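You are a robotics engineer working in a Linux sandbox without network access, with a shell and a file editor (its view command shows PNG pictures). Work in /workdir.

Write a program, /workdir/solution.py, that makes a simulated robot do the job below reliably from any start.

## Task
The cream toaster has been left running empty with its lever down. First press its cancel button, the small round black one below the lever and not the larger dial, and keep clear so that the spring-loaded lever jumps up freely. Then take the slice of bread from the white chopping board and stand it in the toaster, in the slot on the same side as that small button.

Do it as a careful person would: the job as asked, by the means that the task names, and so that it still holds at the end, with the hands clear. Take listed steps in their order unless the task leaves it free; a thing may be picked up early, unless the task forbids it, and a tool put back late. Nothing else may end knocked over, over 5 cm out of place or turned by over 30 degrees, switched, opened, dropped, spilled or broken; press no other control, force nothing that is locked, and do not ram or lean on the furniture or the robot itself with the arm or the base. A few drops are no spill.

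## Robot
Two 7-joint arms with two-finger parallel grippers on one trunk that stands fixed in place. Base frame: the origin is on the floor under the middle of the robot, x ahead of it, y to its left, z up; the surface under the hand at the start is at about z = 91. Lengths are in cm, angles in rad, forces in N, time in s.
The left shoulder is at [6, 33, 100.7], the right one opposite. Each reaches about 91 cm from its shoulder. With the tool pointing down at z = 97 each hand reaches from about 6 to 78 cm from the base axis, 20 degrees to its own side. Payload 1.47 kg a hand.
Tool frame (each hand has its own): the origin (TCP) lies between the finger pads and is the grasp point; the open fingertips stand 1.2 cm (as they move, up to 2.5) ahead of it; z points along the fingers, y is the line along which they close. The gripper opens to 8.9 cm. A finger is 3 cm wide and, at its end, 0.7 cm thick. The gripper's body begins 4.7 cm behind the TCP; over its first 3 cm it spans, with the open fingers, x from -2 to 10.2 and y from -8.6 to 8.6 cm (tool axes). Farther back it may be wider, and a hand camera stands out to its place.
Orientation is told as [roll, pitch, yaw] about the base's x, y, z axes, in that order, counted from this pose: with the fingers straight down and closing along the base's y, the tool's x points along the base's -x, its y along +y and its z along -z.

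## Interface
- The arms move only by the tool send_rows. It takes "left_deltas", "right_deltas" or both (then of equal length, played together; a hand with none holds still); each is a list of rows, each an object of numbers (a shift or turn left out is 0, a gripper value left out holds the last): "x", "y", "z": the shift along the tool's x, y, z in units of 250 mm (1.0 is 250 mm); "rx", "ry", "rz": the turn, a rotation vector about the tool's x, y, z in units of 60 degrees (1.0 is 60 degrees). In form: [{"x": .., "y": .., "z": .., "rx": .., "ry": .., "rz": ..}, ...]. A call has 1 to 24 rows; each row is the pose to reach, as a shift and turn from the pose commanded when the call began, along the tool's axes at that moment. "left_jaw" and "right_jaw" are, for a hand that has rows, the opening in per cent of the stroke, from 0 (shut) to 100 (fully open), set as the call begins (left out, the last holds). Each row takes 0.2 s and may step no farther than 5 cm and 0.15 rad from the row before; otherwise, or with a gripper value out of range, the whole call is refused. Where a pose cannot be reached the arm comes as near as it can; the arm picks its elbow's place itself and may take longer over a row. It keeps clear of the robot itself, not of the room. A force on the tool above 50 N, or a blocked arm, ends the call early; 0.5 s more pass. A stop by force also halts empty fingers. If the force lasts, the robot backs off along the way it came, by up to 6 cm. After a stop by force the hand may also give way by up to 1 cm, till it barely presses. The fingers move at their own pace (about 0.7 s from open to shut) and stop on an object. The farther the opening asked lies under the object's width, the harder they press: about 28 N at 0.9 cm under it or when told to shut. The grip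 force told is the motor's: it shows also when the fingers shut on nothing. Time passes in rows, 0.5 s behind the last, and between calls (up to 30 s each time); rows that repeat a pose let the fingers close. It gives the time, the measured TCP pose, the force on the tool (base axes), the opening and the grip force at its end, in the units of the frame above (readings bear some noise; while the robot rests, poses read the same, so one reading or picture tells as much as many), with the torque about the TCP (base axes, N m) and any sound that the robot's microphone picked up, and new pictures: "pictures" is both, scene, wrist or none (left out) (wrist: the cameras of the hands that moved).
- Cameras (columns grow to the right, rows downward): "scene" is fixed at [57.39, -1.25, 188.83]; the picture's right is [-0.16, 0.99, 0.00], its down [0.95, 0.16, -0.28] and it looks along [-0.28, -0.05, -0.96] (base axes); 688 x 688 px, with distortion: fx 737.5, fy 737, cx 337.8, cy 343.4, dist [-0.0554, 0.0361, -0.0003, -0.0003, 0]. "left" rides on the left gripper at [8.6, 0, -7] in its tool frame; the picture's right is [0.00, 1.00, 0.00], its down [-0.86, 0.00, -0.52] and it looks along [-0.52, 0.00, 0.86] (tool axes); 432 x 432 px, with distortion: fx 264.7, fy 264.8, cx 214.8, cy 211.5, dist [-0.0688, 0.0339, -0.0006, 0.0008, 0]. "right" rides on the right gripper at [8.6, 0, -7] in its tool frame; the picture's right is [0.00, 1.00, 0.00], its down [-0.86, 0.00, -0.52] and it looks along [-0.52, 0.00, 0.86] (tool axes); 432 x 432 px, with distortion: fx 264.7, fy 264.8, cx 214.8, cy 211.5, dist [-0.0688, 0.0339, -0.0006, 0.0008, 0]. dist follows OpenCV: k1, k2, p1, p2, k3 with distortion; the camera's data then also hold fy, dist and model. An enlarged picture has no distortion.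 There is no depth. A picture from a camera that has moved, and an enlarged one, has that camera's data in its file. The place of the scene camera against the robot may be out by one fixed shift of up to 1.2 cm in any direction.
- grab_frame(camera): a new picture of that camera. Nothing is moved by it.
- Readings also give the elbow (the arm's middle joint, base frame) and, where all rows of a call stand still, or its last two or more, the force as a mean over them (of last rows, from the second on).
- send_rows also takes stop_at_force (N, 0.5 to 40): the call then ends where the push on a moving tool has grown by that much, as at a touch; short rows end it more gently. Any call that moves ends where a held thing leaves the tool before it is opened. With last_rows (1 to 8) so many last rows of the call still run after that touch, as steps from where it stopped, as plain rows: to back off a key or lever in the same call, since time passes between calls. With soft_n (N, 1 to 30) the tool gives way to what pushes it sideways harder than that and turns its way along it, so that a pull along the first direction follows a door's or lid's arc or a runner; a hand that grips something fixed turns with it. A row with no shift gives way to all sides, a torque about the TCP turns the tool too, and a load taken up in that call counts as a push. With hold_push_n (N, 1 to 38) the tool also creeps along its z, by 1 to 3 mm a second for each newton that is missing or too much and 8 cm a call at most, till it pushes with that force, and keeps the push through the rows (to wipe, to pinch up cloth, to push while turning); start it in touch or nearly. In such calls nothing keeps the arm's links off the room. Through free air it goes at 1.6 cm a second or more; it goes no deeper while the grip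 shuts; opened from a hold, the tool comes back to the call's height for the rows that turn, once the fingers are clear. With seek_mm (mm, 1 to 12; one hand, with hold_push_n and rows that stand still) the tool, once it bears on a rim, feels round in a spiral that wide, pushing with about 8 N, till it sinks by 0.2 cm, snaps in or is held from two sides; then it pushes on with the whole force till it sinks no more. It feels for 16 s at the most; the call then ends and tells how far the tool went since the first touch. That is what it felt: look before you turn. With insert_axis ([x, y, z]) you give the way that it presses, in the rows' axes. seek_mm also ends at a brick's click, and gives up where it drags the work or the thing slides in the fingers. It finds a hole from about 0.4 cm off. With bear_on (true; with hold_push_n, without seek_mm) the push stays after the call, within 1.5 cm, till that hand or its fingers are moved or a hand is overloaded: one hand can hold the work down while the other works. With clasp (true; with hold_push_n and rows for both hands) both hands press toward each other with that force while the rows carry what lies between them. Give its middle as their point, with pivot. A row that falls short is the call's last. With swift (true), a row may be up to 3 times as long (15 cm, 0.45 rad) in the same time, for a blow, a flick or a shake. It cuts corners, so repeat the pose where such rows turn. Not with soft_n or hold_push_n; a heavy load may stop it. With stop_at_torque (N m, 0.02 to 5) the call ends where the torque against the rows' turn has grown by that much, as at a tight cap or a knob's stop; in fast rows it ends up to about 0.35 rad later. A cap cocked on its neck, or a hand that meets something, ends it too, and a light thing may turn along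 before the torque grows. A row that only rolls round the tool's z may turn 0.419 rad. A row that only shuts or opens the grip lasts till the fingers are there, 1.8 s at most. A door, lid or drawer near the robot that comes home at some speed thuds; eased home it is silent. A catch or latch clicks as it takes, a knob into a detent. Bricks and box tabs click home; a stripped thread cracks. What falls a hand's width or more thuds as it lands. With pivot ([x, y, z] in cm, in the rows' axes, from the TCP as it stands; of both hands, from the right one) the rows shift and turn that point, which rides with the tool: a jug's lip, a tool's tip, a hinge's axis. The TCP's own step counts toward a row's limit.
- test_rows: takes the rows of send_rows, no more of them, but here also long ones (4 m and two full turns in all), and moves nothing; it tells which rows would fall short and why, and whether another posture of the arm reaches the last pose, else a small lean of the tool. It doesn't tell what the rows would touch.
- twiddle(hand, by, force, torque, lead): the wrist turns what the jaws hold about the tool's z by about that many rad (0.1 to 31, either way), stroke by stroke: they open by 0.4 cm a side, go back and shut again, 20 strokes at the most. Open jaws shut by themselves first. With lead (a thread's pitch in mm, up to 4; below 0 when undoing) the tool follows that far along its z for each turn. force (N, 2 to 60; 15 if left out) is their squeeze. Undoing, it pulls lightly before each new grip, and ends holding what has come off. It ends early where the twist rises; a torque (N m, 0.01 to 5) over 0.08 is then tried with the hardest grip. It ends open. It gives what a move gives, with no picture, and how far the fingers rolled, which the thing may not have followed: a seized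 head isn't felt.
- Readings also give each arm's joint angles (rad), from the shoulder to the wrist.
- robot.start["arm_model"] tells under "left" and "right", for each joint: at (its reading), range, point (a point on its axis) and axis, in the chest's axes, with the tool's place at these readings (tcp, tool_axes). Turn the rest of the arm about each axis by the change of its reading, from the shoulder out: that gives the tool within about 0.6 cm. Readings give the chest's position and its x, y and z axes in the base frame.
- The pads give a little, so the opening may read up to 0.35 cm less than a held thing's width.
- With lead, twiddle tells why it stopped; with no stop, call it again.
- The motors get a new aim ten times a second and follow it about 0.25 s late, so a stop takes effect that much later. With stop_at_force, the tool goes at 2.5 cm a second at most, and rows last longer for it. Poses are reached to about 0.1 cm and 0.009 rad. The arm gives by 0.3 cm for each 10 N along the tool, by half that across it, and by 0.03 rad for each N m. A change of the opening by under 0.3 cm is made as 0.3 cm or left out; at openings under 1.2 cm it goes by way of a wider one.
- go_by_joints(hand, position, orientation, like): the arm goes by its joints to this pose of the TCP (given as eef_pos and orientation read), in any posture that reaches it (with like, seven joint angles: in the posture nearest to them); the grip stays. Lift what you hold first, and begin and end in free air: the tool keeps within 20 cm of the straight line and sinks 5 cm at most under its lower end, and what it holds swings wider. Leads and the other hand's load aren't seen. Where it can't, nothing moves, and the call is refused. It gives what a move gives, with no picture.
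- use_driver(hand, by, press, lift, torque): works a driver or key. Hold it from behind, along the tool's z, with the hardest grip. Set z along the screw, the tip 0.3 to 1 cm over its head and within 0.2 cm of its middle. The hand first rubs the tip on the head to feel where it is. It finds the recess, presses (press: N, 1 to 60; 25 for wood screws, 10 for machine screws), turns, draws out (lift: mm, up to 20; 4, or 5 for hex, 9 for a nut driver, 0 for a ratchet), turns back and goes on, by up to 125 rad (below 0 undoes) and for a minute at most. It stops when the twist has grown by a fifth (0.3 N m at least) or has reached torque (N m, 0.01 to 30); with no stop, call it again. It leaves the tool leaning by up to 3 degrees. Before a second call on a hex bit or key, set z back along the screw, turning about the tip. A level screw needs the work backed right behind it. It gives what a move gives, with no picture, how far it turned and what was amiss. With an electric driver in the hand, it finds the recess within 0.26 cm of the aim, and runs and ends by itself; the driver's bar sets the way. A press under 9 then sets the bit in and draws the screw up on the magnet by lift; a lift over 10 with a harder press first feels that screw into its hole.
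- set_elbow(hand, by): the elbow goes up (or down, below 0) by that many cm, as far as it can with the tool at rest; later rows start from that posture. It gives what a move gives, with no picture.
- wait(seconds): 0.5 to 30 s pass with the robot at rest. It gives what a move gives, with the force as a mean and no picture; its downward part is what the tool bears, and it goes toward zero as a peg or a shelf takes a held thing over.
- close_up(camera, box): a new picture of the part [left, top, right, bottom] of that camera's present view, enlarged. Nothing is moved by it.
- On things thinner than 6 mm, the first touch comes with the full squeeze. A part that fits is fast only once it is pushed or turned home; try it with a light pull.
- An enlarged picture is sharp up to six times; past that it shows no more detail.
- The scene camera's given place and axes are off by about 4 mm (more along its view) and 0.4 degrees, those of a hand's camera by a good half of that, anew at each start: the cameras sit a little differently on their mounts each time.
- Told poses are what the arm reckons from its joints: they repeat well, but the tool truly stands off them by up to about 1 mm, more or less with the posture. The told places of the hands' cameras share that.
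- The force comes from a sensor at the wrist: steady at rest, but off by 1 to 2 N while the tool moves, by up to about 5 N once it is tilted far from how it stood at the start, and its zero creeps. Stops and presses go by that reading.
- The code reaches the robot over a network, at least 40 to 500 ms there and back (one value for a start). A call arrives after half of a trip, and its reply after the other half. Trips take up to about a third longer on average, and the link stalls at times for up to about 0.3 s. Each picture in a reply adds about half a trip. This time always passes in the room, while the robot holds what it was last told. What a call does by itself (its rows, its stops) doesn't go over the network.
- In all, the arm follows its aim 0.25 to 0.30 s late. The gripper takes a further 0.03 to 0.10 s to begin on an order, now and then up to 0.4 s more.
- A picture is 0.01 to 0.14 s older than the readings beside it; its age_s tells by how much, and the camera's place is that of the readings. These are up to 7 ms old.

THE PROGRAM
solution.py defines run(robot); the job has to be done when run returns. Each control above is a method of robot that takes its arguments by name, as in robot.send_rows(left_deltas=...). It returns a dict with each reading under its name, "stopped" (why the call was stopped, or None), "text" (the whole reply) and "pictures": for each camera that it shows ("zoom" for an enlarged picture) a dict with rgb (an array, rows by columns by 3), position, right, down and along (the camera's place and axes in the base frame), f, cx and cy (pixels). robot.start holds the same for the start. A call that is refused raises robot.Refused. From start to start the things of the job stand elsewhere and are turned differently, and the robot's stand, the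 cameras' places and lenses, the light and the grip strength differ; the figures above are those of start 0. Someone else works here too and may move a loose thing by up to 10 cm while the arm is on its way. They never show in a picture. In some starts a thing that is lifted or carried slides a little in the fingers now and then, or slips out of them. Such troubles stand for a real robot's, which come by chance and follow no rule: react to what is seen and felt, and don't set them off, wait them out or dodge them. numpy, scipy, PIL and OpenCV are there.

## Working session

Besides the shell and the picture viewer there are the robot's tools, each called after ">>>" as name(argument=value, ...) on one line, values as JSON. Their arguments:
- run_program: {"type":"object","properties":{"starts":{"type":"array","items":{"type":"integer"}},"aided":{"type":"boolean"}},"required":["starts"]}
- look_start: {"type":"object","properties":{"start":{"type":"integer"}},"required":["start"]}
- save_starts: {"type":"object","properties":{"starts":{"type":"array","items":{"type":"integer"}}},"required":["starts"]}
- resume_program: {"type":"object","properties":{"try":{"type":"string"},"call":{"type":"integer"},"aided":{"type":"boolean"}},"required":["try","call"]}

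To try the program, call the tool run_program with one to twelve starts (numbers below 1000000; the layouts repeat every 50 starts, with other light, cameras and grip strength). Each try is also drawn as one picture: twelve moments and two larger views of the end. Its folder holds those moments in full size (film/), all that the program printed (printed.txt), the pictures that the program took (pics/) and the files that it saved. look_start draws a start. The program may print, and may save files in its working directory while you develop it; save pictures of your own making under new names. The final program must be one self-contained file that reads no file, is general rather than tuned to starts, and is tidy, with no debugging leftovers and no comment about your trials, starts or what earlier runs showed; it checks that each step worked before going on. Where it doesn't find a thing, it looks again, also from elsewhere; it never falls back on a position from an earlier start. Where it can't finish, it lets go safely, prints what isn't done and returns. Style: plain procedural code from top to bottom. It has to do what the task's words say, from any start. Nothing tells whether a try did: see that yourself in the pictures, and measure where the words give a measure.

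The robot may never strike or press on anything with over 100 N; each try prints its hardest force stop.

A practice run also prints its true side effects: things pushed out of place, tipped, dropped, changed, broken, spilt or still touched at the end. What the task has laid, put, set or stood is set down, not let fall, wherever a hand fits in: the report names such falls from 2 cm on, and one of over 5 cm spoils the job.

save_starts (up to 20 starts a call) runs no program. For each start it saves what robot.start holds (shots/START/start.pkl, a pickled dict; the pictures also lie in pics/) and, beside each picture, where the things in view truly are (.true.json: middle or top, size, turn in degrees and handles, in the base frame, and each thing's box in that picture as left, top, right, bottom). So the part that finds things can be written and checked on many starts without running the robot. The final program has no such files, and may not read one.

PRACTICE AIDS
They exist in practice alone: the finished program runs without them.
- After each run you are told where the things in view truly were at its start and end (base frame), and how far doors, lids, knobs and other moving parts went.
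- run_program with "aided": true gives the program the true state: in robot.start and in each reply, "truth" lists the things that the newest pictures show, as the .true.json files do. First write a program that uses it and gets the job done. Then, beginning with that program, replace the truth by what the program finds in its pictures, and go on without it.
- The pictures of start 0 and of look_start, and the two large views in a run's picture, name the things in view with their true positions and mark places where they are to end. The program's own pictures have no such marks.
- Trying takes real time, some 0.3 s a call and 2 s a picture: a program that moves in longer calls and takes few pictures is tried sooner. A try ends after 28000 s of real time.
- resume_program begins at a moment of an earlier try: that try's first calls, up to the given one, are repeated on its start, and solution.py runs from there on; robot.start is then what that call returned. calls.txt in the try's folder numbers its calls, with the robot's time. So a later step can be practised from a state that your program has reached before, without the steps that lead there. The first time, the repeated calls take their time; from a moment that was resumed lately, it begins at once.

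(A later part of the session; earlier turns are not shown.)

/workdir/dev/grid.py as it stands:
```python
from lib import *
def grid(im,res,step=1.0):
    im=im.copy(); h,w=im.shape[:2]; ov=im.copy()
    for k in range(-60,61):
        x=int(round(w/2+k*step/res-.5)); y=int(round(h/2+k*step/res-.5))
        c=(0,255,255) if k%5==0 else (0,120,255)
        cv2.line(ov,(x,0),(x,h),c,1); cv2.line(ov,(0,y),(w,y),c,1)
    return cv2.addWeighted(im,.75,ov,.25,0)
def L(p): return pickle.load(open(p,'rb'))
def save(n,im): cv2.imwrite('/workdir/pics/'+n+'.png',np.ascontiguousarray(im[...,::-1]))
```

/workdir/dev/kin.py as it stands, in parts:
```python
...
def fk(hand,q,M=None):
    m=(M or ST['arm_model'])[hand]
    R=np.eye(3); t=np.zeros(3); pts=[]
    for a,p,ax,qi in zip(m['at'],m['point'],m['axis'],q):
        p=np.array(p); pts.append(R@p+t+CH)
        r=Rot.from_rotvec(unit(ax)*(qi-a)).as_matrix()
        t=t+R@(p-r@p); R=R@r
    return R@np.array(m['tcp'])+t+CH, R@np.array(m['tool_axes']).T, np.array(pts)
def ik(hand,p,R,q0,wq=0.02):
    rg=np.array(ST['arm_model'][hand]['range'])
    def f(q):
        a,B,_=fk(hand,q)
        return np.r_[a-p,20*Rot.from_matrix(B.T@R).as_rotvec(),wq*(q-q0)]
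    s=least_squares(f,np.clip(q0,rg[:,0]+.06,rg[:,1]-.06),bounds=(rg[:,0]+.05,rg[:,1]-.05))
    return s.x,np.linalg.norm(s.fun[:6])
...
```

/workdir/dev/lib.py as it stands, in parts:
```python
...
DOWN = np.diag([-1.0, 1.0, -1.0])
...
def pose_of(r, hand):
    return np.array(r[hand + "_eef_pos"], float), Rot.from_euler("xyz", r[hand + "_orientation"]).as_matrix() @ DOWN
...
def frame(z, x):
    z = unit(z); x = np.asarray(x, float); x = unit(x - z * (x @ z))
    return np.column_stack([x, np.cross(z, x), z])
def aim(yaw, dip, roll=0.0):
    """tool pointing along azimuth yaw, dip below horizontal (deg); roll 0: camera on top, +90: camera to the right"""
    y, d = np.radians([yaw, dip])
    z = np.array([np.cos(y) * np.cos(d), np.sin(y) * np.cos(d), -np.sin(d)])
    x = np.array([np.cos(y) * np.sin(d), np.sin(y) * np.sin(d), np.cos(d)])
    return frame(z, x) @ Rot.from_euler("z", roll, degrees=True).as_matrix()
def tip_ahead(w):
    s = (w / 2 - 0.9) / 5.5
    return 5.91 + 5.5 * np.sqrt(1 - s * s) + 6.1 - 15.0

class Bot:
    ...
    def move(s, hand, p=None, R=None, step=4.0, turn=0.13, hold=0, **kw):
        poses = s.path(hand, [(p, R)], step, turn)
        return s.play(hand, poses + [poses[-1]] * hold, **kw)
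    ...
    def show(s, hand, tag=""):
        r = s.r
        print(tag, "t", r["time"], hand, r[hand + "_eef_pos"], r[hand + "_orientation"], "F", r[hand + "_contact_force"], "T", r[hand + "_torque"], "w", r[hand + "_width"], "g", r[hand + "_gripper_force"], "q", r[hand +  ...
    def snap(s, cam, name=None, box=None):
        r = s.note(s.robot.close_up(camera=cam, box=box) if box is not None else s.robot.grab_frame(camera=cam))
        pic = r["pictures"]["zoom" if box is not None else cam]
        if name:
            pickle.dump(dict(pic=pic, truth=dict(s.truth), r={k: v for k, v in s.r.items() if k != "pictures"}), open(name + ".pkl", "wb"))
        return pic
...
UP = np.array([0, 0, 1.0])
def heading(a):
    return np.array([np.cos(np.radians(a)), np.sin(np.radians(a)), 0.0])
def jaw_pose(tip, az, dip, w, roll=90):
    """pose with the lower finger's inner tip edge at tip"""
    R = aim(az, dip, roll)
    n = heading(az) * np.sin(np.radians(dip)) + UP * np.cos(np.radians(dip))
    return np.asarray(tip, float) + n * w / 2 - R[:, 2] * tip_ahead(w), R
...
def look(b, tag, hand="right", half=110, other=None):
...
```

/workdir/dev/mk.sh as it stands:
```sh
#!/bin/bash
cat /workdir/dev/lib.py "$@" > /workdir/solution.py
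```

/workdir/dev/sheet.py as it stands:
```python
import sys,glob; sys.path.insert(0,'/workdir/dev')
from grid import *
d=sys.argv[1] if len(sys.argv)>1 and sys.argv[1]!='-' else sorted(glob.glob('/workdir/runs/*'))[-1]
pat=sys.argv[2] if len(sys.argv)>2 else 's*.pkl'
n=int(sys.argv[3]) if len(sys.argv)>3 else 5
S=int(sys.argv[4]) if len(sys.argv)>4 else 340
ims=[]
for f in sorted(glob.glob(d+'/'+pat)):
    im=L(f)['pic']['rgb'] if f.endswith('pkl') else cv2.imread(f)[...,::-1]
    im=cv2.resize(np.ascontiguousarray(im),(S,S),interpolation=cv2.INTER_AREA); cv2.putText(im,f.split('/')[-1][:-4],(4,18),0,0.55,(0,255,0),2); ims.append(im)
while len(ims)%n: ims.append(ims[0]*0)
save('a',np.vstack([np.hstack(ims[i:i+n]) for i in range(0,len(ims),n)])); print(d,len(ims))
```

View /workdir/pics/a.png

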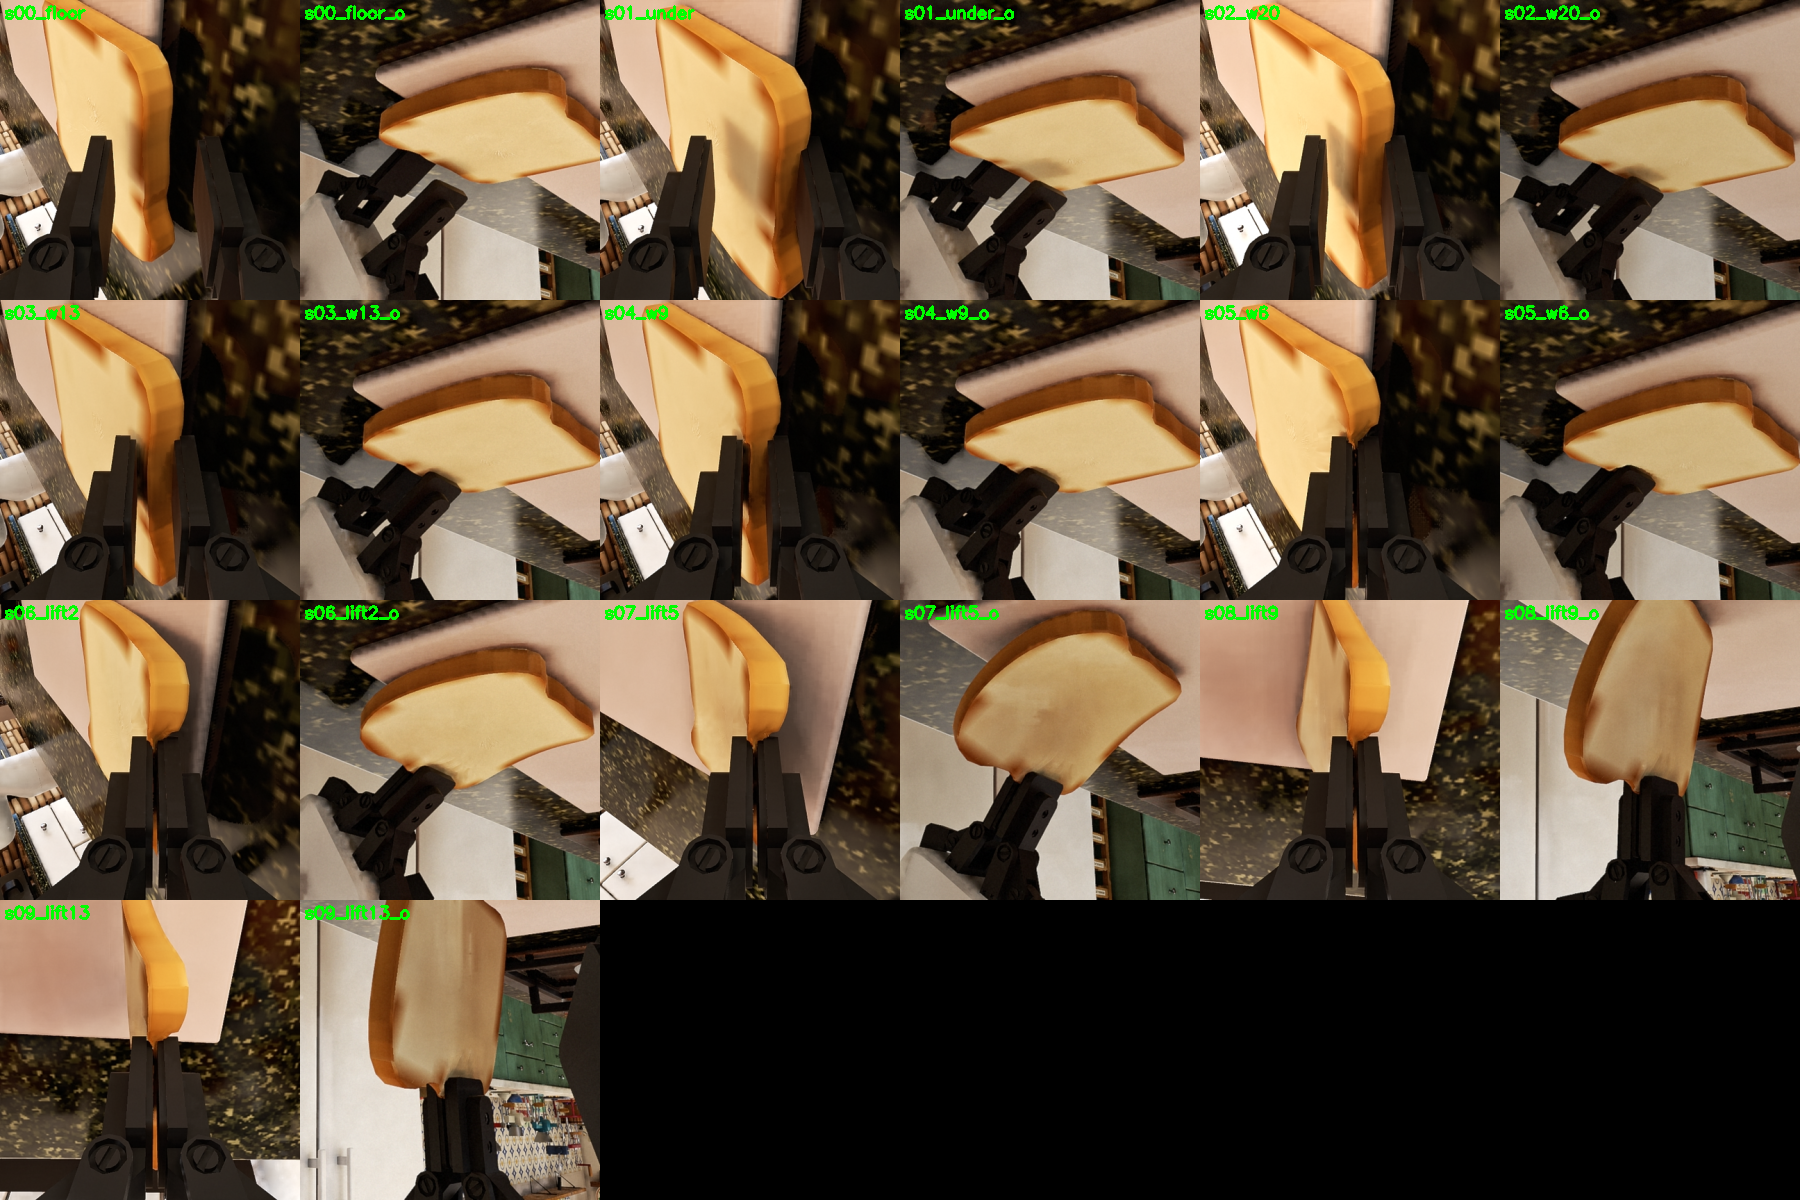

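```bash
cd /workdir; cat runs/011_start6/calls.txt | tr '\n' ';'; cat > dev/e9.py <<'E'

def run(robot):
    b = Bot(robot)
    az = 90; u = heading(az); v = heading(az - 90)
    dip = 34
    p, R = pose_of(b.r, "right")
    tip = p - jaw_pose([0, 0, 0], az, dip, 2.0)[0]
    print(tip)
    w = 0.75
    b.move("right", *jaw_pose(tip + 0.3 * UP + 0.1 * u, az, dip, w), jaw=w, hold=3); look(b, "w%d" % (100 * w), other="left")
    tip = tip + 0.3 * UP
    b.move("right", *jaw_pose(tip + 2 * UP + 0.3 * u, az, dip, w), step=0.5); look(b, "lift2", other="left")
    b.move("right", *jaw_pose(tip + 5 * UP + 2 * u, az, 55, w), step=0.6, turn=0.06); look(b, "lift5", other="left")
    b.move("right", *jaw_pose(tip + 8.3 * UP + 6 * u, az, 78, w), step=0.6, turn=0.06); look(b, "lift8", other="left")
    tip = tip + 8.3 * UP + 6 * u
    w = 1.8
    b.move("right", *jaw_pose(tip - 0.2 * u, az, 78, w), jaw=w, hold=3); look(b, "loose", other="left")
    z = aim(az, 78)[:, 2]
    b.move("right", *jaw_pose(tip - 0.2 * u + 2.3 * z, az, 78, w), step=0.4); look(b, "deep", other="left")
    for w in (1.2, 0.9):
        b.move("right", jaw=w, hold=3); look(b, "w%d" % (100 * w), other="left")
    b.move("right", b.cmd["right"][0] + 6 * UP + 2 * u, aim(az, 90, 90), step=0.6, turn=0.06); look(b, "up", other="left")
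E
dev/mk.sh dev/e9.py
```

```text
1 2.7 s send_rows;2 6.9 s go_by_joints;3 8.2 s send_rows;4 9.6 s send_rows;5 12.4 s send_rows;6 13.4 s send_rows;7 15.9 s send_rows;8 16.9 s send_rows;9 19.1 s send_rows;10 19.3 s close_up;11 19.6 s grab_frame;12 20.0 s close_up;13 22.1 s send_rows;14 22.3 s close_up;15 22.6 s grab_frame;16 22.9 s close_up;17 24.6 s send_rows;18 24.8 s close_up;19 25.2 s grab_frame;20 25.5 s close_up;21 27.2 s send_rows;22 27.4 s close_up;23 27.7 s grab_frame;24 28.0 s close_up;25 29.8 s send_rows;26 30.0 s close_up;27 30.3 s grab_frame;28 30.6 s close_up;29 32.3 s send_rows;30 32.5 s close_up;31 32.9 s grab_frame;32 33.2 s close_up;33 35.1 s send_rows;34 35.3 s close_up;35 35.6 s grab_frame;36 36.0 s close_up;37 38.4 s send_rows;38 38.6 s close_up;39 39.0 s grab_frame;40 39.3 s close_up;41 42.6 s send_rows;42 42.8 s close_up;43 43.1 s grab_frame;44 43.5 s close_up;45 45.8 s send_rows;46 46.0 s close_up;47 46.3 s grab_frame;48 46.6 s close_up;
```

>>> resume_program(try="011_start6", call=17, aided=true)

```text
start 6: the program ran to its end; ended at 52 s after 36 calls; force stops 0; side effects: bread slice1 is still touched; picture: runs/012_start6/film.png
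truly, at the start (base frame, cm): toaster cancel button middle [44.5, 23.0, 94.8], slid to -0.0 (shut 0.0, open 0.2); slice of bread middle [47.6, -5.9, 92.6]; left toaster slot top [58.2, 22.8, 95.5], turned 0.0 degrees; toaster browning dial middle [44.1, 17.0, 94.8], turned to 100.0 degrees (shut 0.0, open 250.0); chopping board middle [57.5, -5.9, 91.4], turned 87.0 degrees; toaster lever middle [55.1, 20.0, 96.1], slid to 7.52 (shut 0.0, open 7.6); toaster middle [58.2, 20.0, 100.5], turned -90.0 degrees
truly, at the end (base frame, cm): slice of bread middle [48.1, -11.2, 99.1]; left toaster slot top [58.2, 22.8, 95.5], turned 0.0 degrees; chopping board middle [57.5, -5.9, 91.4], turned 87.0 degrees; toaster browning dial middle [44.1, 17.0, 94.8], turned to 100.0 degrees (shut 0.0, open 250.0); toaster middle [58.2, 20.0, 100.5], turned -90.0 degrees; toaster lever middle [55.1, 20.0, 96.1], slid to 7.52 (shut 0.0, open 7.6)
truly, parts that move: toaster cancel button slides from 0 (shut) to 2 (open) mm: -0 at the start, -0 to -0 on the way, -0 at the end; toaster browning dial turns from 0 (shut) to 250 (open) degrees: 100 at the start, 100 to 100 on the way, 100 at the end; toaster lever slides from 0 (shut) to 76 (open) mm: 75.2 at the start, 75.2 to 75.2 on the way, 75.2 at the end
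[ 49.08       -18.99906233  92.03789664]
w75        [49.12, -20.74, 94.01] F [0.7, 0.6, 0.1] w 0.2 g 9.4 | bread [47.6, -14.5, 92.6] 93.4
lift2      [49.06, -20.55, 96.04] F [0.5, 0.3, -0.5] w 0.2 g 9.3 | bread [47.6, -14.6, 93.1] 95.2
lift5      [49.1, -18.17, 99.65] F [0.5, 0.3, -0.5] w 0.16 g 9.2 | bread [47.7, -13.8, 94.6] 98.3
lift8      [49.09, -13.15, 103.16] F [0.6, 0.1, -0.7] w 0.16 g 9.8 | bread [47.6, -11.4, 96.6] 101.7
loose      [49.09, -12.85, 103.26] F [0.6, 0.0, -0.6] w 1.8 g 0.1 | bread [47.6, -12.4, 95.8] 100.6
deep       [49.03, -12.42, 101.04] F [0.3, 0.2, -0.6] w 1.8 g 0.3 | bread [47.5, -11.2, 94.3] 98.4
w120       [49.1, -12.4, 101.08] F [0.7, 0.1, -0.4] w 1.21 g 0.0 | bread [47.5, -11.1, 94.3] 98.5
w90        [49.11, -12.4, 101.07] F [0.7, 0.1, -0.3] w 0.85 g 0.2 | bread [47.5, -11.0, 94.3] 98.5
up         [49.1, -10.43, 107.02] F [0.5, 0.2, -1.2] w 0.85 g 0.1 | bread [48.1, -11.1, 99.1] 104.7
```

```bash
cd /workdir; python3 dev/sheet.py - 's??_*.png' 6 300
```

```text
/workdir/runs/012_start6 18
```

View /workdir/pics/a.png

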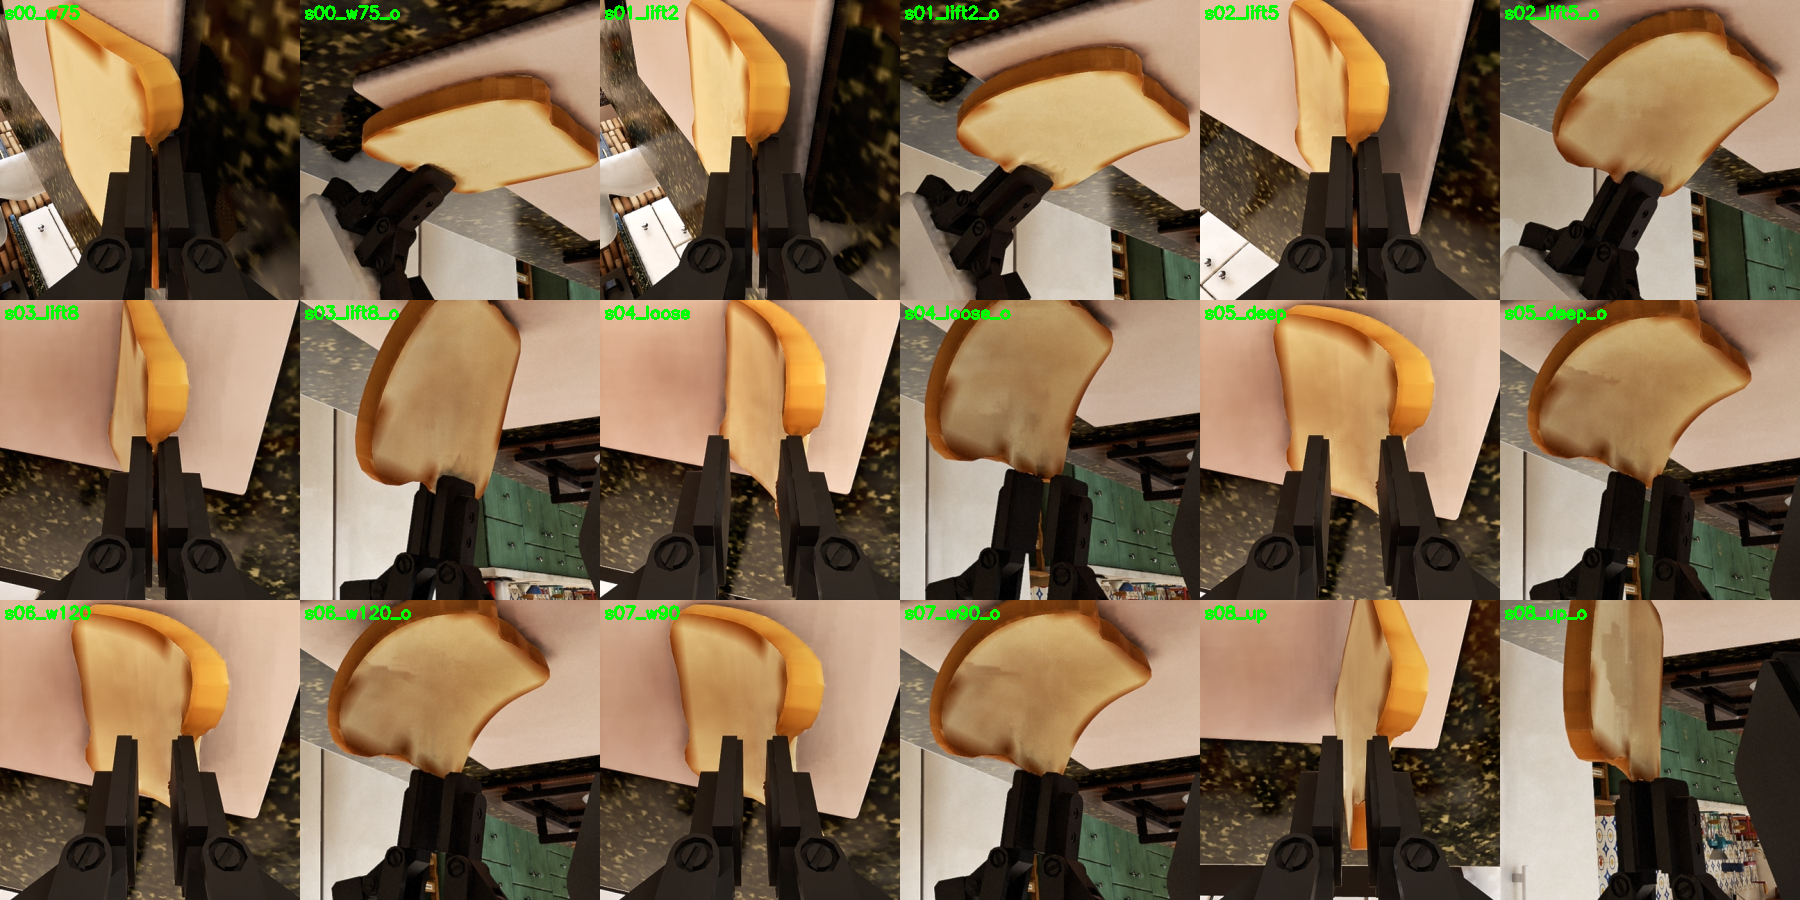

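```bash
cd /workdir; cat > dev/e9.py <<'E'

def run(robot):
    b = Bot(robot)
    az = 90; u = heading(az); v = heading(az - 90)
    dip = 34
    p, R = pose_of(b.r, "right")
    tip = p - jaw_pose([0, 0, 0], az, dip, 2.0)[0]
    print(tip)
    w = 0.88
    b.move("right", *jaw_pose(tip + 0.3 * UP + 0.1 * u, az, dip, w), jaw=w, hold=3); look(b, "w%d" % (100 * w), other="left")
    tip = tip + 0.3 * UP
    b.move("right", *jaw_pose(tip + 2 * UP + 0.6 * u, az, dip, w), step=0.5); look(b, "lift2", other="left")
    b.move("right", *jaw_pose(tip + 5 * UP + 3 * u, az, 55, w), step=0.6, turn=0.06); look(b, "lift5", other="left")
    b.move("right", *jaw_pose(tip + 9.5 * UP + 8 * u, az, 90, w), step=0.6, turn=0.06); look(b, "lift9", other="left")
    tip = tip + 8.7 * UP + 8 * u
    b.move("right", *jaw_pose(tip, az, 90, w), step=0.6, turn=0.06); look(b, "stand", other="left")
    b.move("right", jaw=2.0, hold=3); look(b, "loose", other="left")
    b.move("right", b.cmd["right"][0] - 2.3 * UP, step=0.4); look(b, "deep", other="left")
    for w in (1.4, 1.05):
        b.move("right", jaw=w, hold=3); look(b, "w%d" % (100 * w), other="left")
    b.move("right", b.cmd["right"][0] + 6 * UP, step=0.6, turn=0.06); look(b, "up", other="left")
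E
dev/mk.sh dev/e9.py
```

```text
(no output)
```

>>> resume_program(try="011_start6", call=17, aided=true)

```text
start 6: the program ran to its end; ended at 55 s after 40 calls; force stops 0; side effects: none; picture: runs/013_start6/film.png
truly, at the start (base frame, cm): toaster cancel button middle [44.5, 23.0, 94.8], slid to -0.0 (shut 0.0, open 0.2); slice of bread middle [47.6, -5.9, 92.6]; left toaster slot top [58.2, 22.8, 95.5], turned 0.0 degrees; toaster browning dial middle [44.1, 17.0, 94.8], turned to 100.0 degrees (shut 0.0, open 250.0); chopping board middle [57.5, -5.9, 91.4], turned 87.0 degrees; toaster lever middle [55.1, 20.0, 96.1], slid to 7.52 (shut 0.0, open 7.6); toaster middle [58.2, 20.0, 100.5], turned -90.0 degrees
truly, at the end (base frame, cm): slice of bread middle [48.3, -15.3, 92.5]; left toaster slot top [58.2, 22.8, 95.5], turned 0.0 degrees; chopping board middle [57.5, -5.9, 91.4], turned 87.0 degrees; toaster browning dial middle [44.1, 17.0, 94.8], turned to 100.0 degrees (shut 0.0, open 250.0); toaster middle [58.2, 20.0, 100.5], turned -90.0 degrees; toaster lever middle [55.1, 20.0, 96.1], slid to 7.52 (shut 0.0, open 7.6)
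truly, parts that move: toaster cancel button slides from 0 (shut) to 2 (open) mm: -0 at the start, -0 to -0 on the way, -0 at the end; toaster browning dial turns from 0 (shut) to 250 (open) degrees: 100 at the start, 100 to 100 on the way, 100 at the end; toaster lever slides from 0 (shut) to 76 (open) mm: 75.2 at the start, 75.2 to 75.2 on the way, 75.2 at the end
[ 49.08       -18.99906233  92.03789664]
w88        [49.1, -20.7, 94.09] F [0.6, 0.5, -0.1] w 0.85 g 1.2 | bread [47.5, -14.4, 92.6] 93.3
lift2      [49.09, -20.22, 96.11] F [0.4, 0.4, -0.6] w 0.85 g 0.7 | bread [47.5, -14.3, 93.1] 95.3
lift5      [49.08, -17.07, 99.65] F [0.7, 0.4, -0.3] w 0.85 g 0.5 | bread [47.6, -12.9, 94.5] 98.3
lift9      [49.11, -10.66, 104.45] F [0.4, 0.0, -0.8] w 0.85 g 1.2 | bread [47.9, -9.9, 97.5] 102.7
stand      [49.07, -10.56, 103.61] F [0.6, -0.2, -0.2] w 0.85 g 0.8 | bread [47.8, -9.9, 96.9] 102.0
loose      [49.08, -10.57, 103.53] F [0.5, 0.1, -0.5] w 2.03 g 0.0 | bread [48.1, -10.9, 96.4] 101.6
deep       [49.06, -10.55, 101.27] F [0.5, -0.1, -0.2] w 2.03 g 0.0 | bread [48.3, -15.3, 92.5] 93.2
w140       [49.07, -10.55, 101.31] F [0.5, -0.2, -0.3] w 1.44 g 0.0 | bread [48.3, -15.3, 92.5] 93.2
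w105       [49.07, -10.55, 101.31] F [0.6, -0.1, -0.4] w 1.04 g 0.0 | bread [48.3, -15.3, 92.5] 93.2
up         [49.08, -10.58, 107.26] F [0.5, -0.3, -0.5] w 1.04 g 0.0 | bread [48.3, -15.3, 92.5] 93.2
```

```bash
cd /workdir; python3 dev/sheet.py - 's??_*.png' 6 300
```

```text
/workdir/runs/013_start6 24
```

View /workdir/pics/a.png

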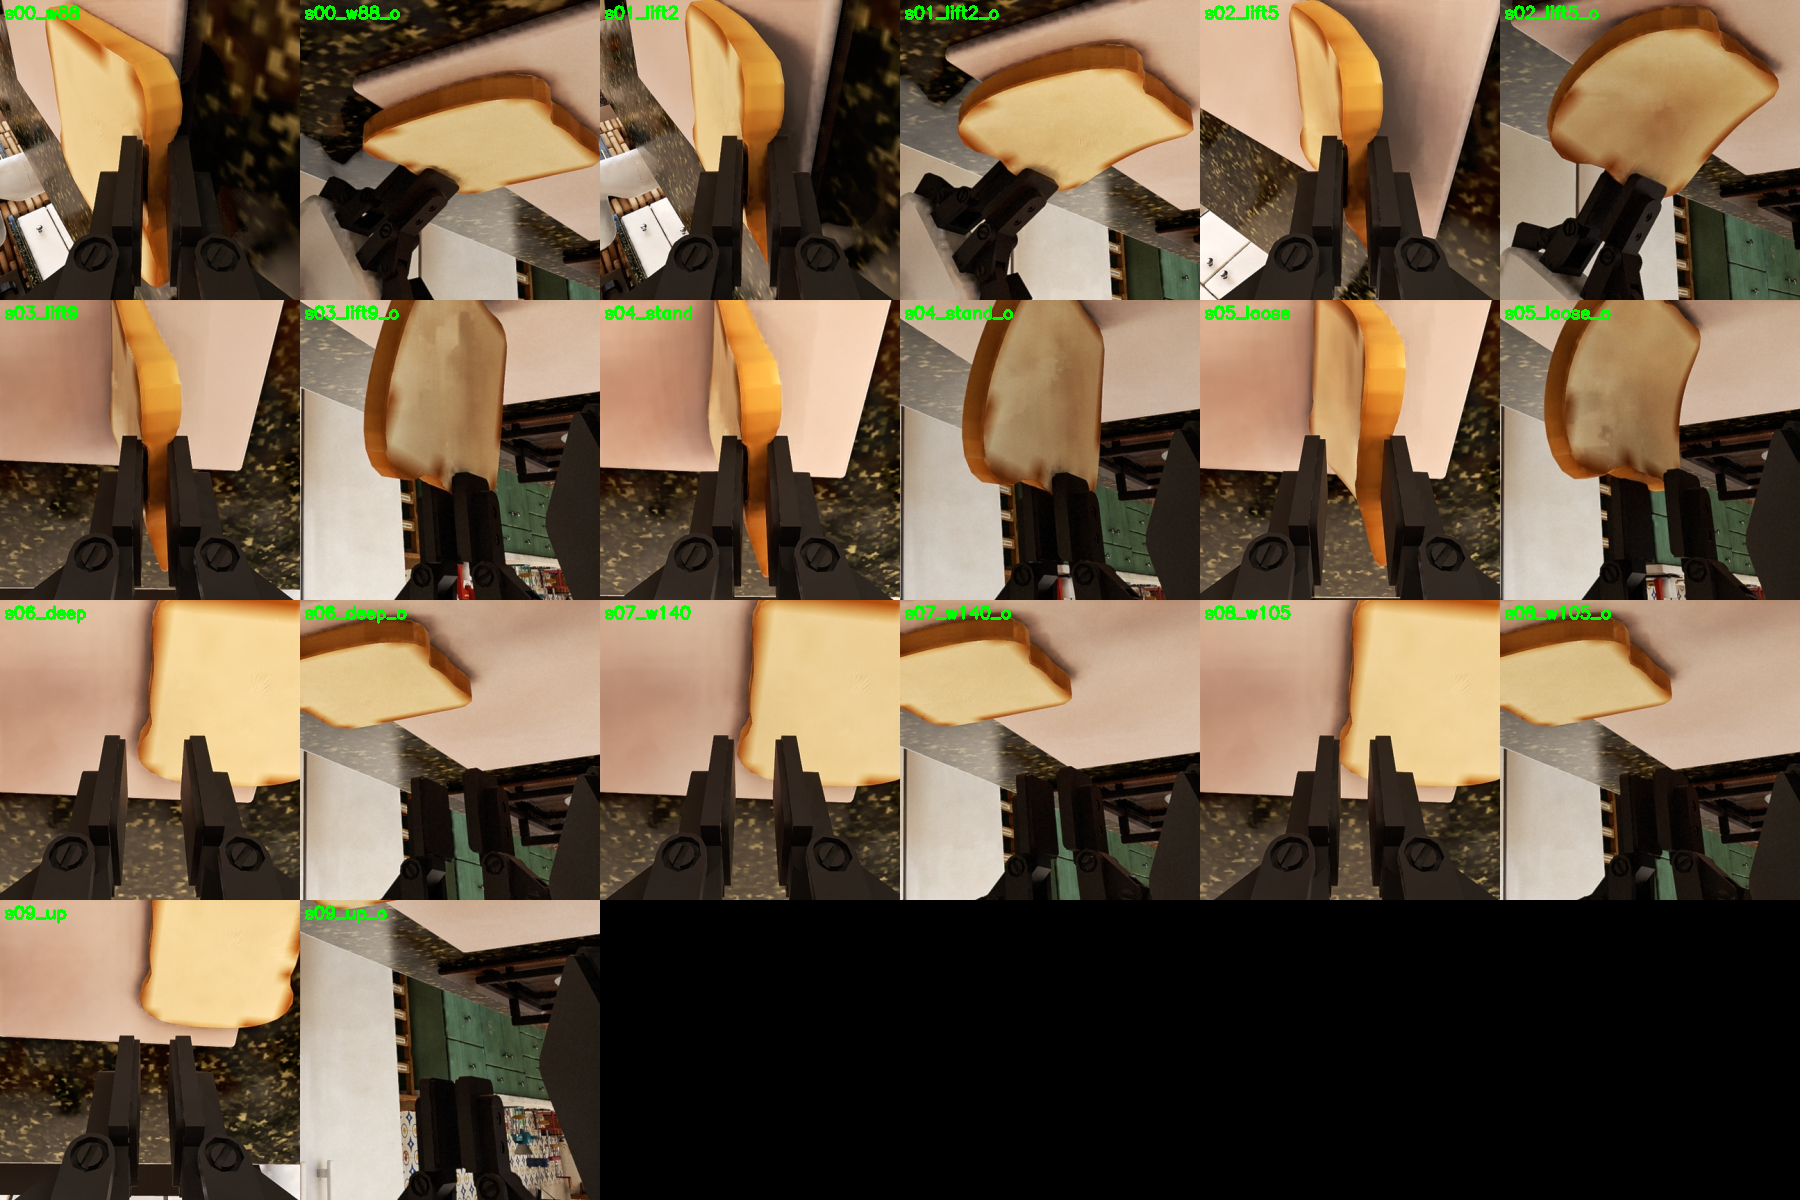

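```bash
cd /workdir; cat > dev/e10.py <<'E'

def run(robot):
    b = Bot(robot)
    B = np.array(b.truth["toaster cancel button"]["handles"][0]); T = np.array(b.truth["toaster"]["centre"])
    R = aim(-15, 56, 180)
    def at(P):
        return P - R[:, 2] * tip_ahead(0) + R[:, 0] * 1.5
    b.move("right", [35, -22, 118], DOWN)
    b.move("left", [B[0] - 12, B[1], 112], aim(0, 75, 180), jaw=8.9)
    b.move("left", [B[0] - 9, B[1], 100], aim(0, 68, 180)); b.show("left"); look(b, "view", "left", 130)
    b.move("left", at(B + [-3, 0, 0]), R, jaw=0); b.show("left"); look(b, "near", "left", 80)
    b.move("right", [B[0] - 2, B[1] - 24, 103], aim(90, 50, 180)); b.show("right")
    b.move("left", at(B + [-0.8, 0, 0]), R); look(b, "near", "left", 80, other="right")
    for i in range(12):
        r = b.move("left", at(B + [-0.2 + 0.1 * i, 0, 0]), R, hold=1, pictures="wrist")
        print(i, (pose_of(r, "left")[0] - at(B)).round(2), r["left_contact_force"], b.truth["toaster cancel button"]["now"], b.truth["toaster lever"]["now"], [l for l in r["text"].split("\n") if not l.startswith(("left_", "right_", "chest", "time")) and "joints allow" not in l])
        if np.linalg.norm(r["left_contact_force"]) > 25: break
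    look(b, "pressed", "left", 120, other="right")
    b.move("left", at(B + [-5, 0, 0]), R); b.show("left"); look(b, "back", "left", 120, other="right")
    b.snap("right", "side")
    b.move("left", [B[0] - 10, B[1], 118], DOWN, jaw=8.9, pictures="both")
    print(b.truth)
E
dev/mk.sh dev/e10.py
```

```text
(no output)
```

>>> run_program(starts=[6], aided=true)

```text
start 6: the program ran to its end; ended at 34 s after 32 calls; force stops 0; side effects: none; picture: runs/014_start6/film.png
truly, at the start (base frame, cm): toaster cancel button middle [44.5, 23.0, 94.8], slid to -0.0 (shut 0.0, open 0.2); slice of bread middle [47.6, -5.9, 92.6]; left toaster slot top [58.2, 22.8, 95.5], turned 0.0 degrees; toaster browning dial middle [44.1, 17.0, 94.8], turned to 100.0 degrees (shut 0.0, open 250.0); chopping board middle [57.5, -5.9, 91.4], turned 87.0 degrees; toaster lever middle [55.1, 20.0, 96.1], slid to 7.52 (shut 0.0, open 7.6); toaster middle [58.2, 20.0, 100.5], turned -90.0 degrees
truly, at the end (base frame, cm): toaster cancel button middle [44.9, 23.0, 94.8], slid to -0.0 (shut 0.0, open 0.2); slice of bread middle [47.6, -5.9, 92.6]; left toaster slot top [58.6, 22.8, 103.0], turned 0.0 degrees; chopping board middle [57.5, -5.9, 91.4], turned 87.0 degrees; toaster browning dial middle [44.5, 17.0, 94.8], turned to 100.0 degrees (shut 0.0, open 250.0); toaster lever middle [55.4, 20.0, 103.6], slid to -0.0 (shut 0.0, open 7.6); toaster middle [58.5, 20.0, 100.5], turned -90.0 degrees
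truly, parts that move: toaster cancel button slides from 0 (shut) to 2 (open) mm: -0 at the start, -0 to 2 on the way, -0 at the end; toaster browning dial turns from 0 (shut) to 250 (open) degrees: 100 at the start, 100 to 100 on the way, 100 at the end; toaster lever slides from 0 (shut) to 76 (open) mm: 75.2 at the start, -0 to 75.4 on the way, -0 at the end
 t 10.5 right [41.73, -2.48, 103.99] [0.047, -0.656, 1.43] F [0.4, 0.3, 0.3] T [-0.07, 0.04, 0.07] w 8.87 g 0.1 q [2.623, -2.021, -0.747, 2.217, -1.508, 1.822, -3.06]
near       [41.06, 23.68, 96.0] F [0.0, -0.1, 0.1] w 0.0 g 22.8 | bread [47.6, -5.9, 92.6] 93.2
0 [-0.15 -0.02 -0.01] [0.0, -0.2, 0.1] -0.0 7.52 []
1 [-0.07  0.02 -0.01] [-0.1, -0.2, 0.0] -0.0 7.52 []
2 [-0.02  0.03 -0.02] [-1.4, -1.0, 0.0] 0.02 7.54 []
3 [ 0.07  0.03 -0.02] [-2.3, 1.1, -0.1] 0.09 -0.0 ['heard: pop, click']
4 [ 0.17  0.02 -0.03] [-3.1, 1.3, 0.1] 0.16 -0.0 []
5 [ 0.25  0.05 -0.01] [-3.9, 0.1, 0.0] 0.2 -0.0 []
6 [ 0.27  0.05 -0.  ] [-7.1, 1.6, 1.3] 0.2 -0.0 []
7 [ 0.28  0.05 -0.  ] [-9.3, 1.5, 0.7] 0.2 -0.0 []
8 [ 0.33  0.03 -0.02] [-11.5, 1.3, 2.6] 0.2 -0.0 []
9 [ 0.38  0.04 -0.01] [-11.0, 1.5, 1.4] 0.2 -0.0 []
10 [ 0.39  0.05 -0.  ] [-12.6, 1.7, 2.8] 0.2 -0.0 []
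11 [0.62 0.03 0.02] [-10.6, 2.2, 2.2] 0.2 -0.0 []
pressed    [42.4, 23.7, 96.0] F [-10.6, 2.2, 2.2] w 0.0 g 22.8 | bread [47.6, -5.9, 92.6] 93.2
 t 30.2 left [36.82, 23.78, 96.05] [0.0, -0.6, -0.259] F [-0.1, 0.0, -0.1] T [0.01, -0.02, 0.0] w 0.0 g 22.5 q [0.824, -1.141, -0.599, 2.983, -0.944, 0.764, -2.463]
back       [36.82, 23.78, 96.05] F [-0.1, 0.0, -0.1] w 0.0 g 22.5 | bread [47.6, -5.9, 92.6] 93.2
{'toaster cancel button': {'name': 'toaster cancel button', 'centre': [44.9, 23.0, 94.8], 'handles': [[44.7, 23.0, 94.8]], 'moves': 'slides', 'axis': [1.0, -0.01, 0.0], 'now': -0.0, 'shut_open': [0.0, 0.2]}, 'slice of bread': {'name': 'slice of bread', 'centre': [47.6, -5.9, 92.6], 'corners': [[43.0, -0.8, 92.9], [42.7, -10.6, 92.6], [52.9, -10.2, 93.0], [52.7, -1.3, 92.9]], 'top_z': 93.2}, 'left toaster slot': {'name': 'left toaster slot', 'top': [58.6, 22.8, 103.0], 'size': [15.9, 2.6], 'yaw': 0.0}, 'toaster browning dial': {'name': 'toaster browning dial', 'centre': [44.5, 17.0, 94.8], 'handles': [[44.4, 17.1, 94.8]], 'moves': 'turns', 'axis': [1.0, -0.01, 0.0], 'pivot': [45.1, 17.0, 94.8], 'now': 100.0, 'shut_open': [0.0, 250.0]}, 'chopping board': {'name': 'chopping board', 'centre': [57.5, -5.9, 91.4], 'size': [25.0, 35.0, 0.9], 'yaw': 87.0, 'tilt': 0, 'foot_top_z': [91.0, 91.9]}, 'toaster lever': {'name': 'toaster lever', 'centre': [55.4, 20.0, 103.6], 'handles': [[43.5, 20.1, 107.3]], 'moves': 'slides', 'axis': [0.0, 0.0, -1.0], 'now': -0.0, 'shut_open': [0.0, 7.6]}, 'toaster': {'name': 'toaster', 'centre': [58.5, 20.0, 100.5], 'size': [17.0, 27.0, 19.0], 'yaw': -90.0, 'tilt': 0, 'foot_top_z': [91.0, 110.0]}}
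```

```bash
cd /workdir; python3 dev/sheet.py - 's??_*.png' 4 430
```

```text
/workdir/runs/014_start6 8
```

View /workdir/pics/a.png

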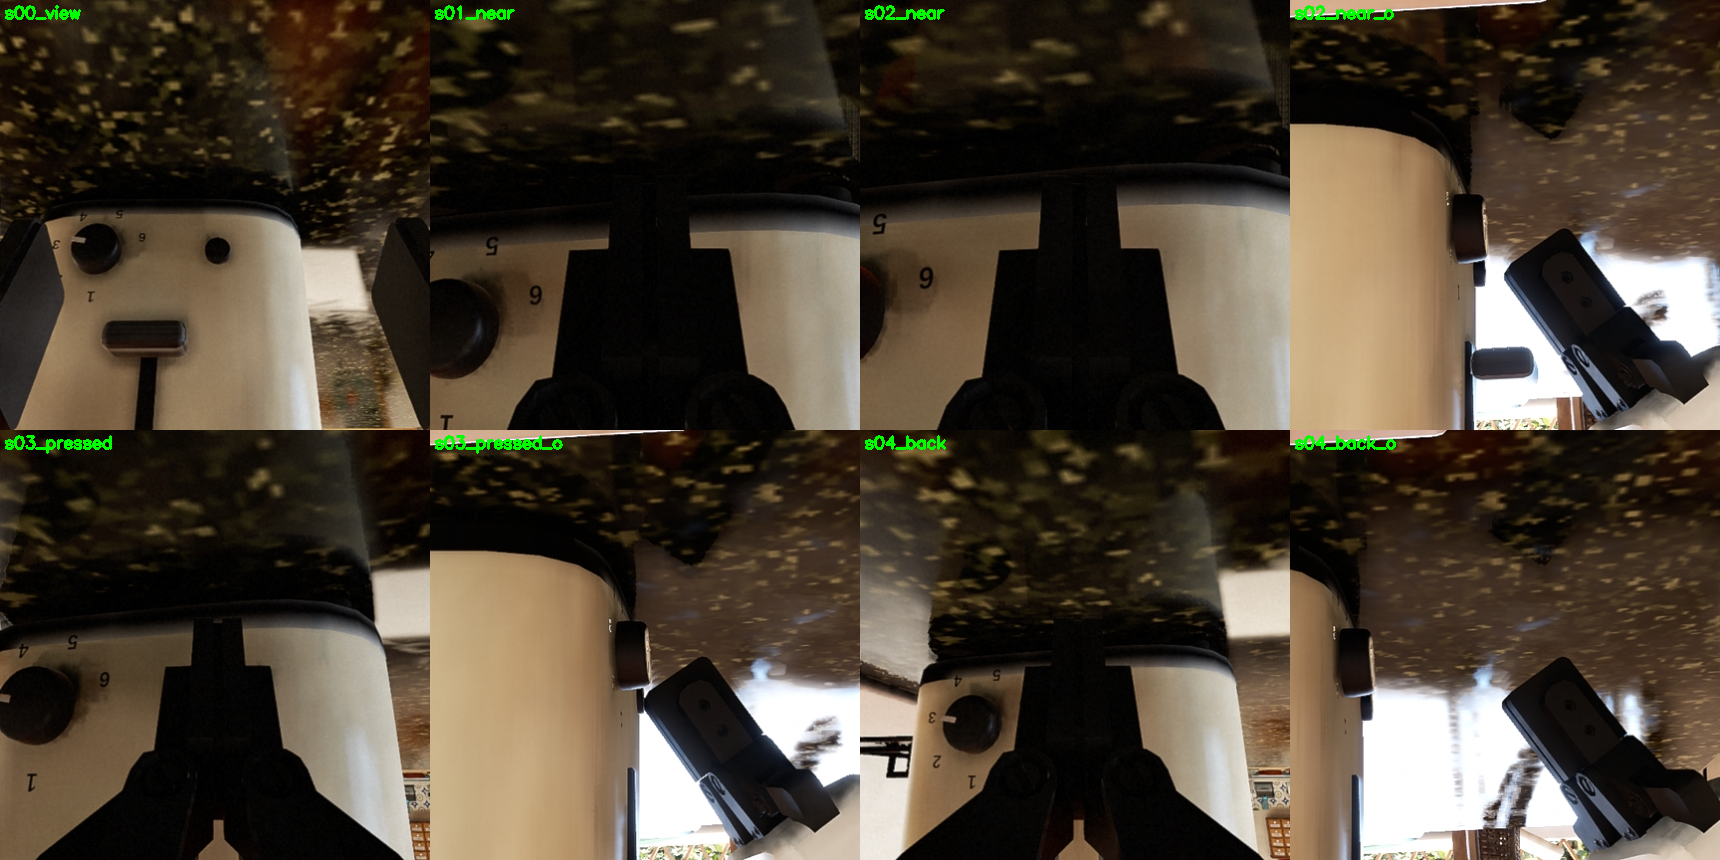

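```bash
cd /workdir/dev; python3 - <<'E'
from kin import *
np.set_printoptions(precision=2,suppress=True)
for x,y in [(58.2,12.8),(63.2,12.8),(63.2,22.8),(68,10)]:
  for dip in (75,70,65,60):
    out=[]
    for ztip in (121,111.6):
        R=aim(0,dip,0); p=np.array([x-1,y,ztip])-R[:,2]*2.5
        q,e=ik('left',p,R,np.array([0.3,0.3,0,1.2,0,1.,0.]))
        out.append((q,round(e,2)))
    print(x,y,dip,*out[0],*out[1])
for H in [(34,-18),(47,-6),(47,-29),(55,-15),(42,-15)]:
  for dip in (-25,-15,0):
    az=np.degrees(np.arctan2(H[1]-33,H[0]-6))
    R=aim(az,dip,0); p=np.array([*H,116])-heading(az)*2.75-R[:,2]*2.5
    q,e=ik('left',p,R,np.array([0.9,0.,0,2.0,0,0.,0.]))
    print(H,dip,round(az),q,round(e,2),fk('left',q)[2][4])
  R=frame([0,0,-1],heading(az)); q,e=ik('right',np.array([*H,122.7]),R,np.array([0.3,0.,0,1.5,0,1.3,1.]))
  print('   right',q,round(e,2))
E
```

```text
58.2 12.8 75 [ 0.42  0.18  0.01  1.11 -0.11  1.61  0.41] 0.0 [ 0.38  0.05  0.05  1.56 -0.11  1.29  0.44] 0.0
58.2 12.8 70 [ 0.4   0.07  0.05  1.29 -0.15  1.46  0.44] 0.0 [ 0.36 -0.03  0.08  1.69 -0.16  1.17  0.48] 0.0
58.2 12.8 65 [ 0.37 -0.02  0.09  1.44 -0.19  1.33  0.47] 0.0 [ 0.34 -0.09  0.11  1.8  -0.2   1.05  0.51] 0.0
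58.2 12.8 60 [ 0.35 -0.09  0.12  1.57 -0.23  1.2   0.5 ] 0.0 [ 0.31 -0.15  0.14  1.9  -0.25  0.93  0.56] 0.0
63.2 12.8 75 [ 0.42  0.44 -0.06  0.73 -0.07  1.72  0.35] 0.0 [ 0.39  0.22 -0.01  1.35 -0.1   1.33  0.4 ] 0.0
63.2 12.8 70 [ 0.42  0.27 -0.03  1.03 -0.13  1.52  0.39] 0.0 [ 0.39  0.14  0.01  1.49 -0.15  1.19  0.43] 0.0
63.2 12.8 65 [ 0.41  0.16  0.01  1.23 -0.18  1.36  0.42] 0.0 [ 0.38  0.06  0.03  1.62 -0.2   1.06  0.47] 0.0
63.2 12.8 60 [ 0.39  0.07  0.04  1.39 -0.23  1.21  0.46] 0.0 [ 0.36  0.    0.06  1.74 -0.26  0.93  0.52] 0.0
63.2 22.8 75 [ 0.26  0.25 -0.07  1.01 -0.03  1.62  0.18] 0.0 [ 0.26  0.11 -0.06  1.49 -0.05  1.28  0.21] 0.0
63.2 22.8 70 [ 0.27  0.13 -0.06  1.22 -0.06  1.45  0.2 ] 0.0 [ 0.26  0.03 -0.05  1.63 -0.08  1.14  0.23] 0.0
63.2 22.8 65 [ 0.26  0.03 -0.05  1.39 -0.09  1.29  0.23] 0.0 [ 0.25 -0.04 -0.03  1.75 -0.11  1.01  0.25] 0.0
63.2 22.8 60 [ 0.25 -0.05 -0.03  1.54 -0.13  1.15  0.25] 0.0 [ 0.24 -0.11 -0.02  1.87 -0.15  0.87  0.28] 0.0
68 10 75 [ 0.44  0.67 -0.14  0.4  -0.    1.75  0.34] 1.94 [ 0.43  0.48 -0.05  0.97 -0.07  1.45  0.39] 0.0
68 10 70 [ 0.47  0.67 -0.18  0.4  -0.    1.72  0.34] 0.53 [ 0.45  0.36 -0.05  1.19 -0.12  1.27  0.42] 0.0
68 10 65 [ 0.47  0.44 -0.08  0.82 -0.14  1.48  0.4 ] 0.0 [ 0.45  0.27 -0.03  1.35 -0.18  1.12  0.47] 0.0
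68 10 60 [ 0.48  0.3  -0.05  1.08 -0.21  1.28  0.45] 0.0 [ 0.45  0.2  -0.02  1.49 -0.25  0.98  0.52] 0.0
(34, -18) -25 -61 [ 0.16  0.57  1.05  2.45 -0.15 -1.61 -0.48] 0.0 [19.13  1.81 98.4 ]
(34, -18) -15 -61 [ 0.99  0.14  0.08  2.55 -0.   -1.38 -0.01] 0.0 [ 20.92   5.65 101.62]
(34, -18) 0 -61 [ 0.98 -0.15  0.08  2.62 -0.01 -0.9   0.02] 0.0 [ 19.73   8.3  108.39]
   right [ 0.28 -0.39  0.14  1.66  0.06  1.87  1.49] 0.0
(47, -6) -25 -44 [ 1.83  0.71 -1.27  2.52  0.19 -1.61  0.67] 0.0 [32.24 14.54 99.09]
(47, -6) -15 -44 [ 0.83  0.1  -0.07  2.61 -0.   -1.4   0.01] 0.0 [ 27.46  12.67 101.62]
(47, -6) 0 -44 [ 0.83 -0.2  -0.06  2.67  0.01 -0.9  -0.02] 0.0 [ 25.22  14.52 108.39]
   right [ 0.52  0.25  0.09  0.95 -0.02  1.94  1.36] 0.0
(47, -29) -25 -57 [ 0.96  0.7   0.03  1.77 -0.01 -1.34 -0.02] 0.0 [33.57 -8.91 97.62]
(47, -29) -15 -57 [ 0.96  0.54  0.03  1.91 -0.   -1.14 -0.02] 0.0 [ 32.    -6.52 101.62]
(47, -29) 0 -57 [ 0.96  0.33  0.03  2.01  0.01 -0.77 -0.02] 0.0 [ 30.4   -4.1  108.39]
   right [ 0.2  -0.08 -0.1   1.37 -0.01  1.86  1.09] 0.0
(55, -15) -25 -44 [ 0.81  0.56 -0.05  2.04  0.01 -1.46  0.02] 0.0 [37.87  2.04 97.62]
(55, -15) -15 -44 [ 0.82  0.39 -0.05  2.16  0.   -1.24  0.02] 0.0 [ 35.81   4.03 101.62]
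(55, -15) 0 -44 [ 0.83  0.17 -0.06  2.24 -0.01 -0.84  0.01] 0.0 [ 33.71   6.02 108.39]
   right [ 0.35  0.48 -0.    0.6   0.    2.06  1.13] 0.0
(42, -15) -25 -53 [ 0.84  0.37  0.1   2.38 -0.01 -1.61 -0.04] 0.0 [27.29  4.17 97.63]
(42, -15) -15 -53 [ 0.91  0.18  0.01  2.49 -0.   -1.36 -0.  ] 0.0 [ 25.78   6.62 101.62]
(42, -15) 0 -53 [ 0.91 -0.09  0.01  2.56 -0.   -0.9   0.  ] 0.0 [ 24.06   8.95 108.39]
   right [ 0.35 -0.11  0.1   1.4   0.01  1.85  1.38] 0.0
```

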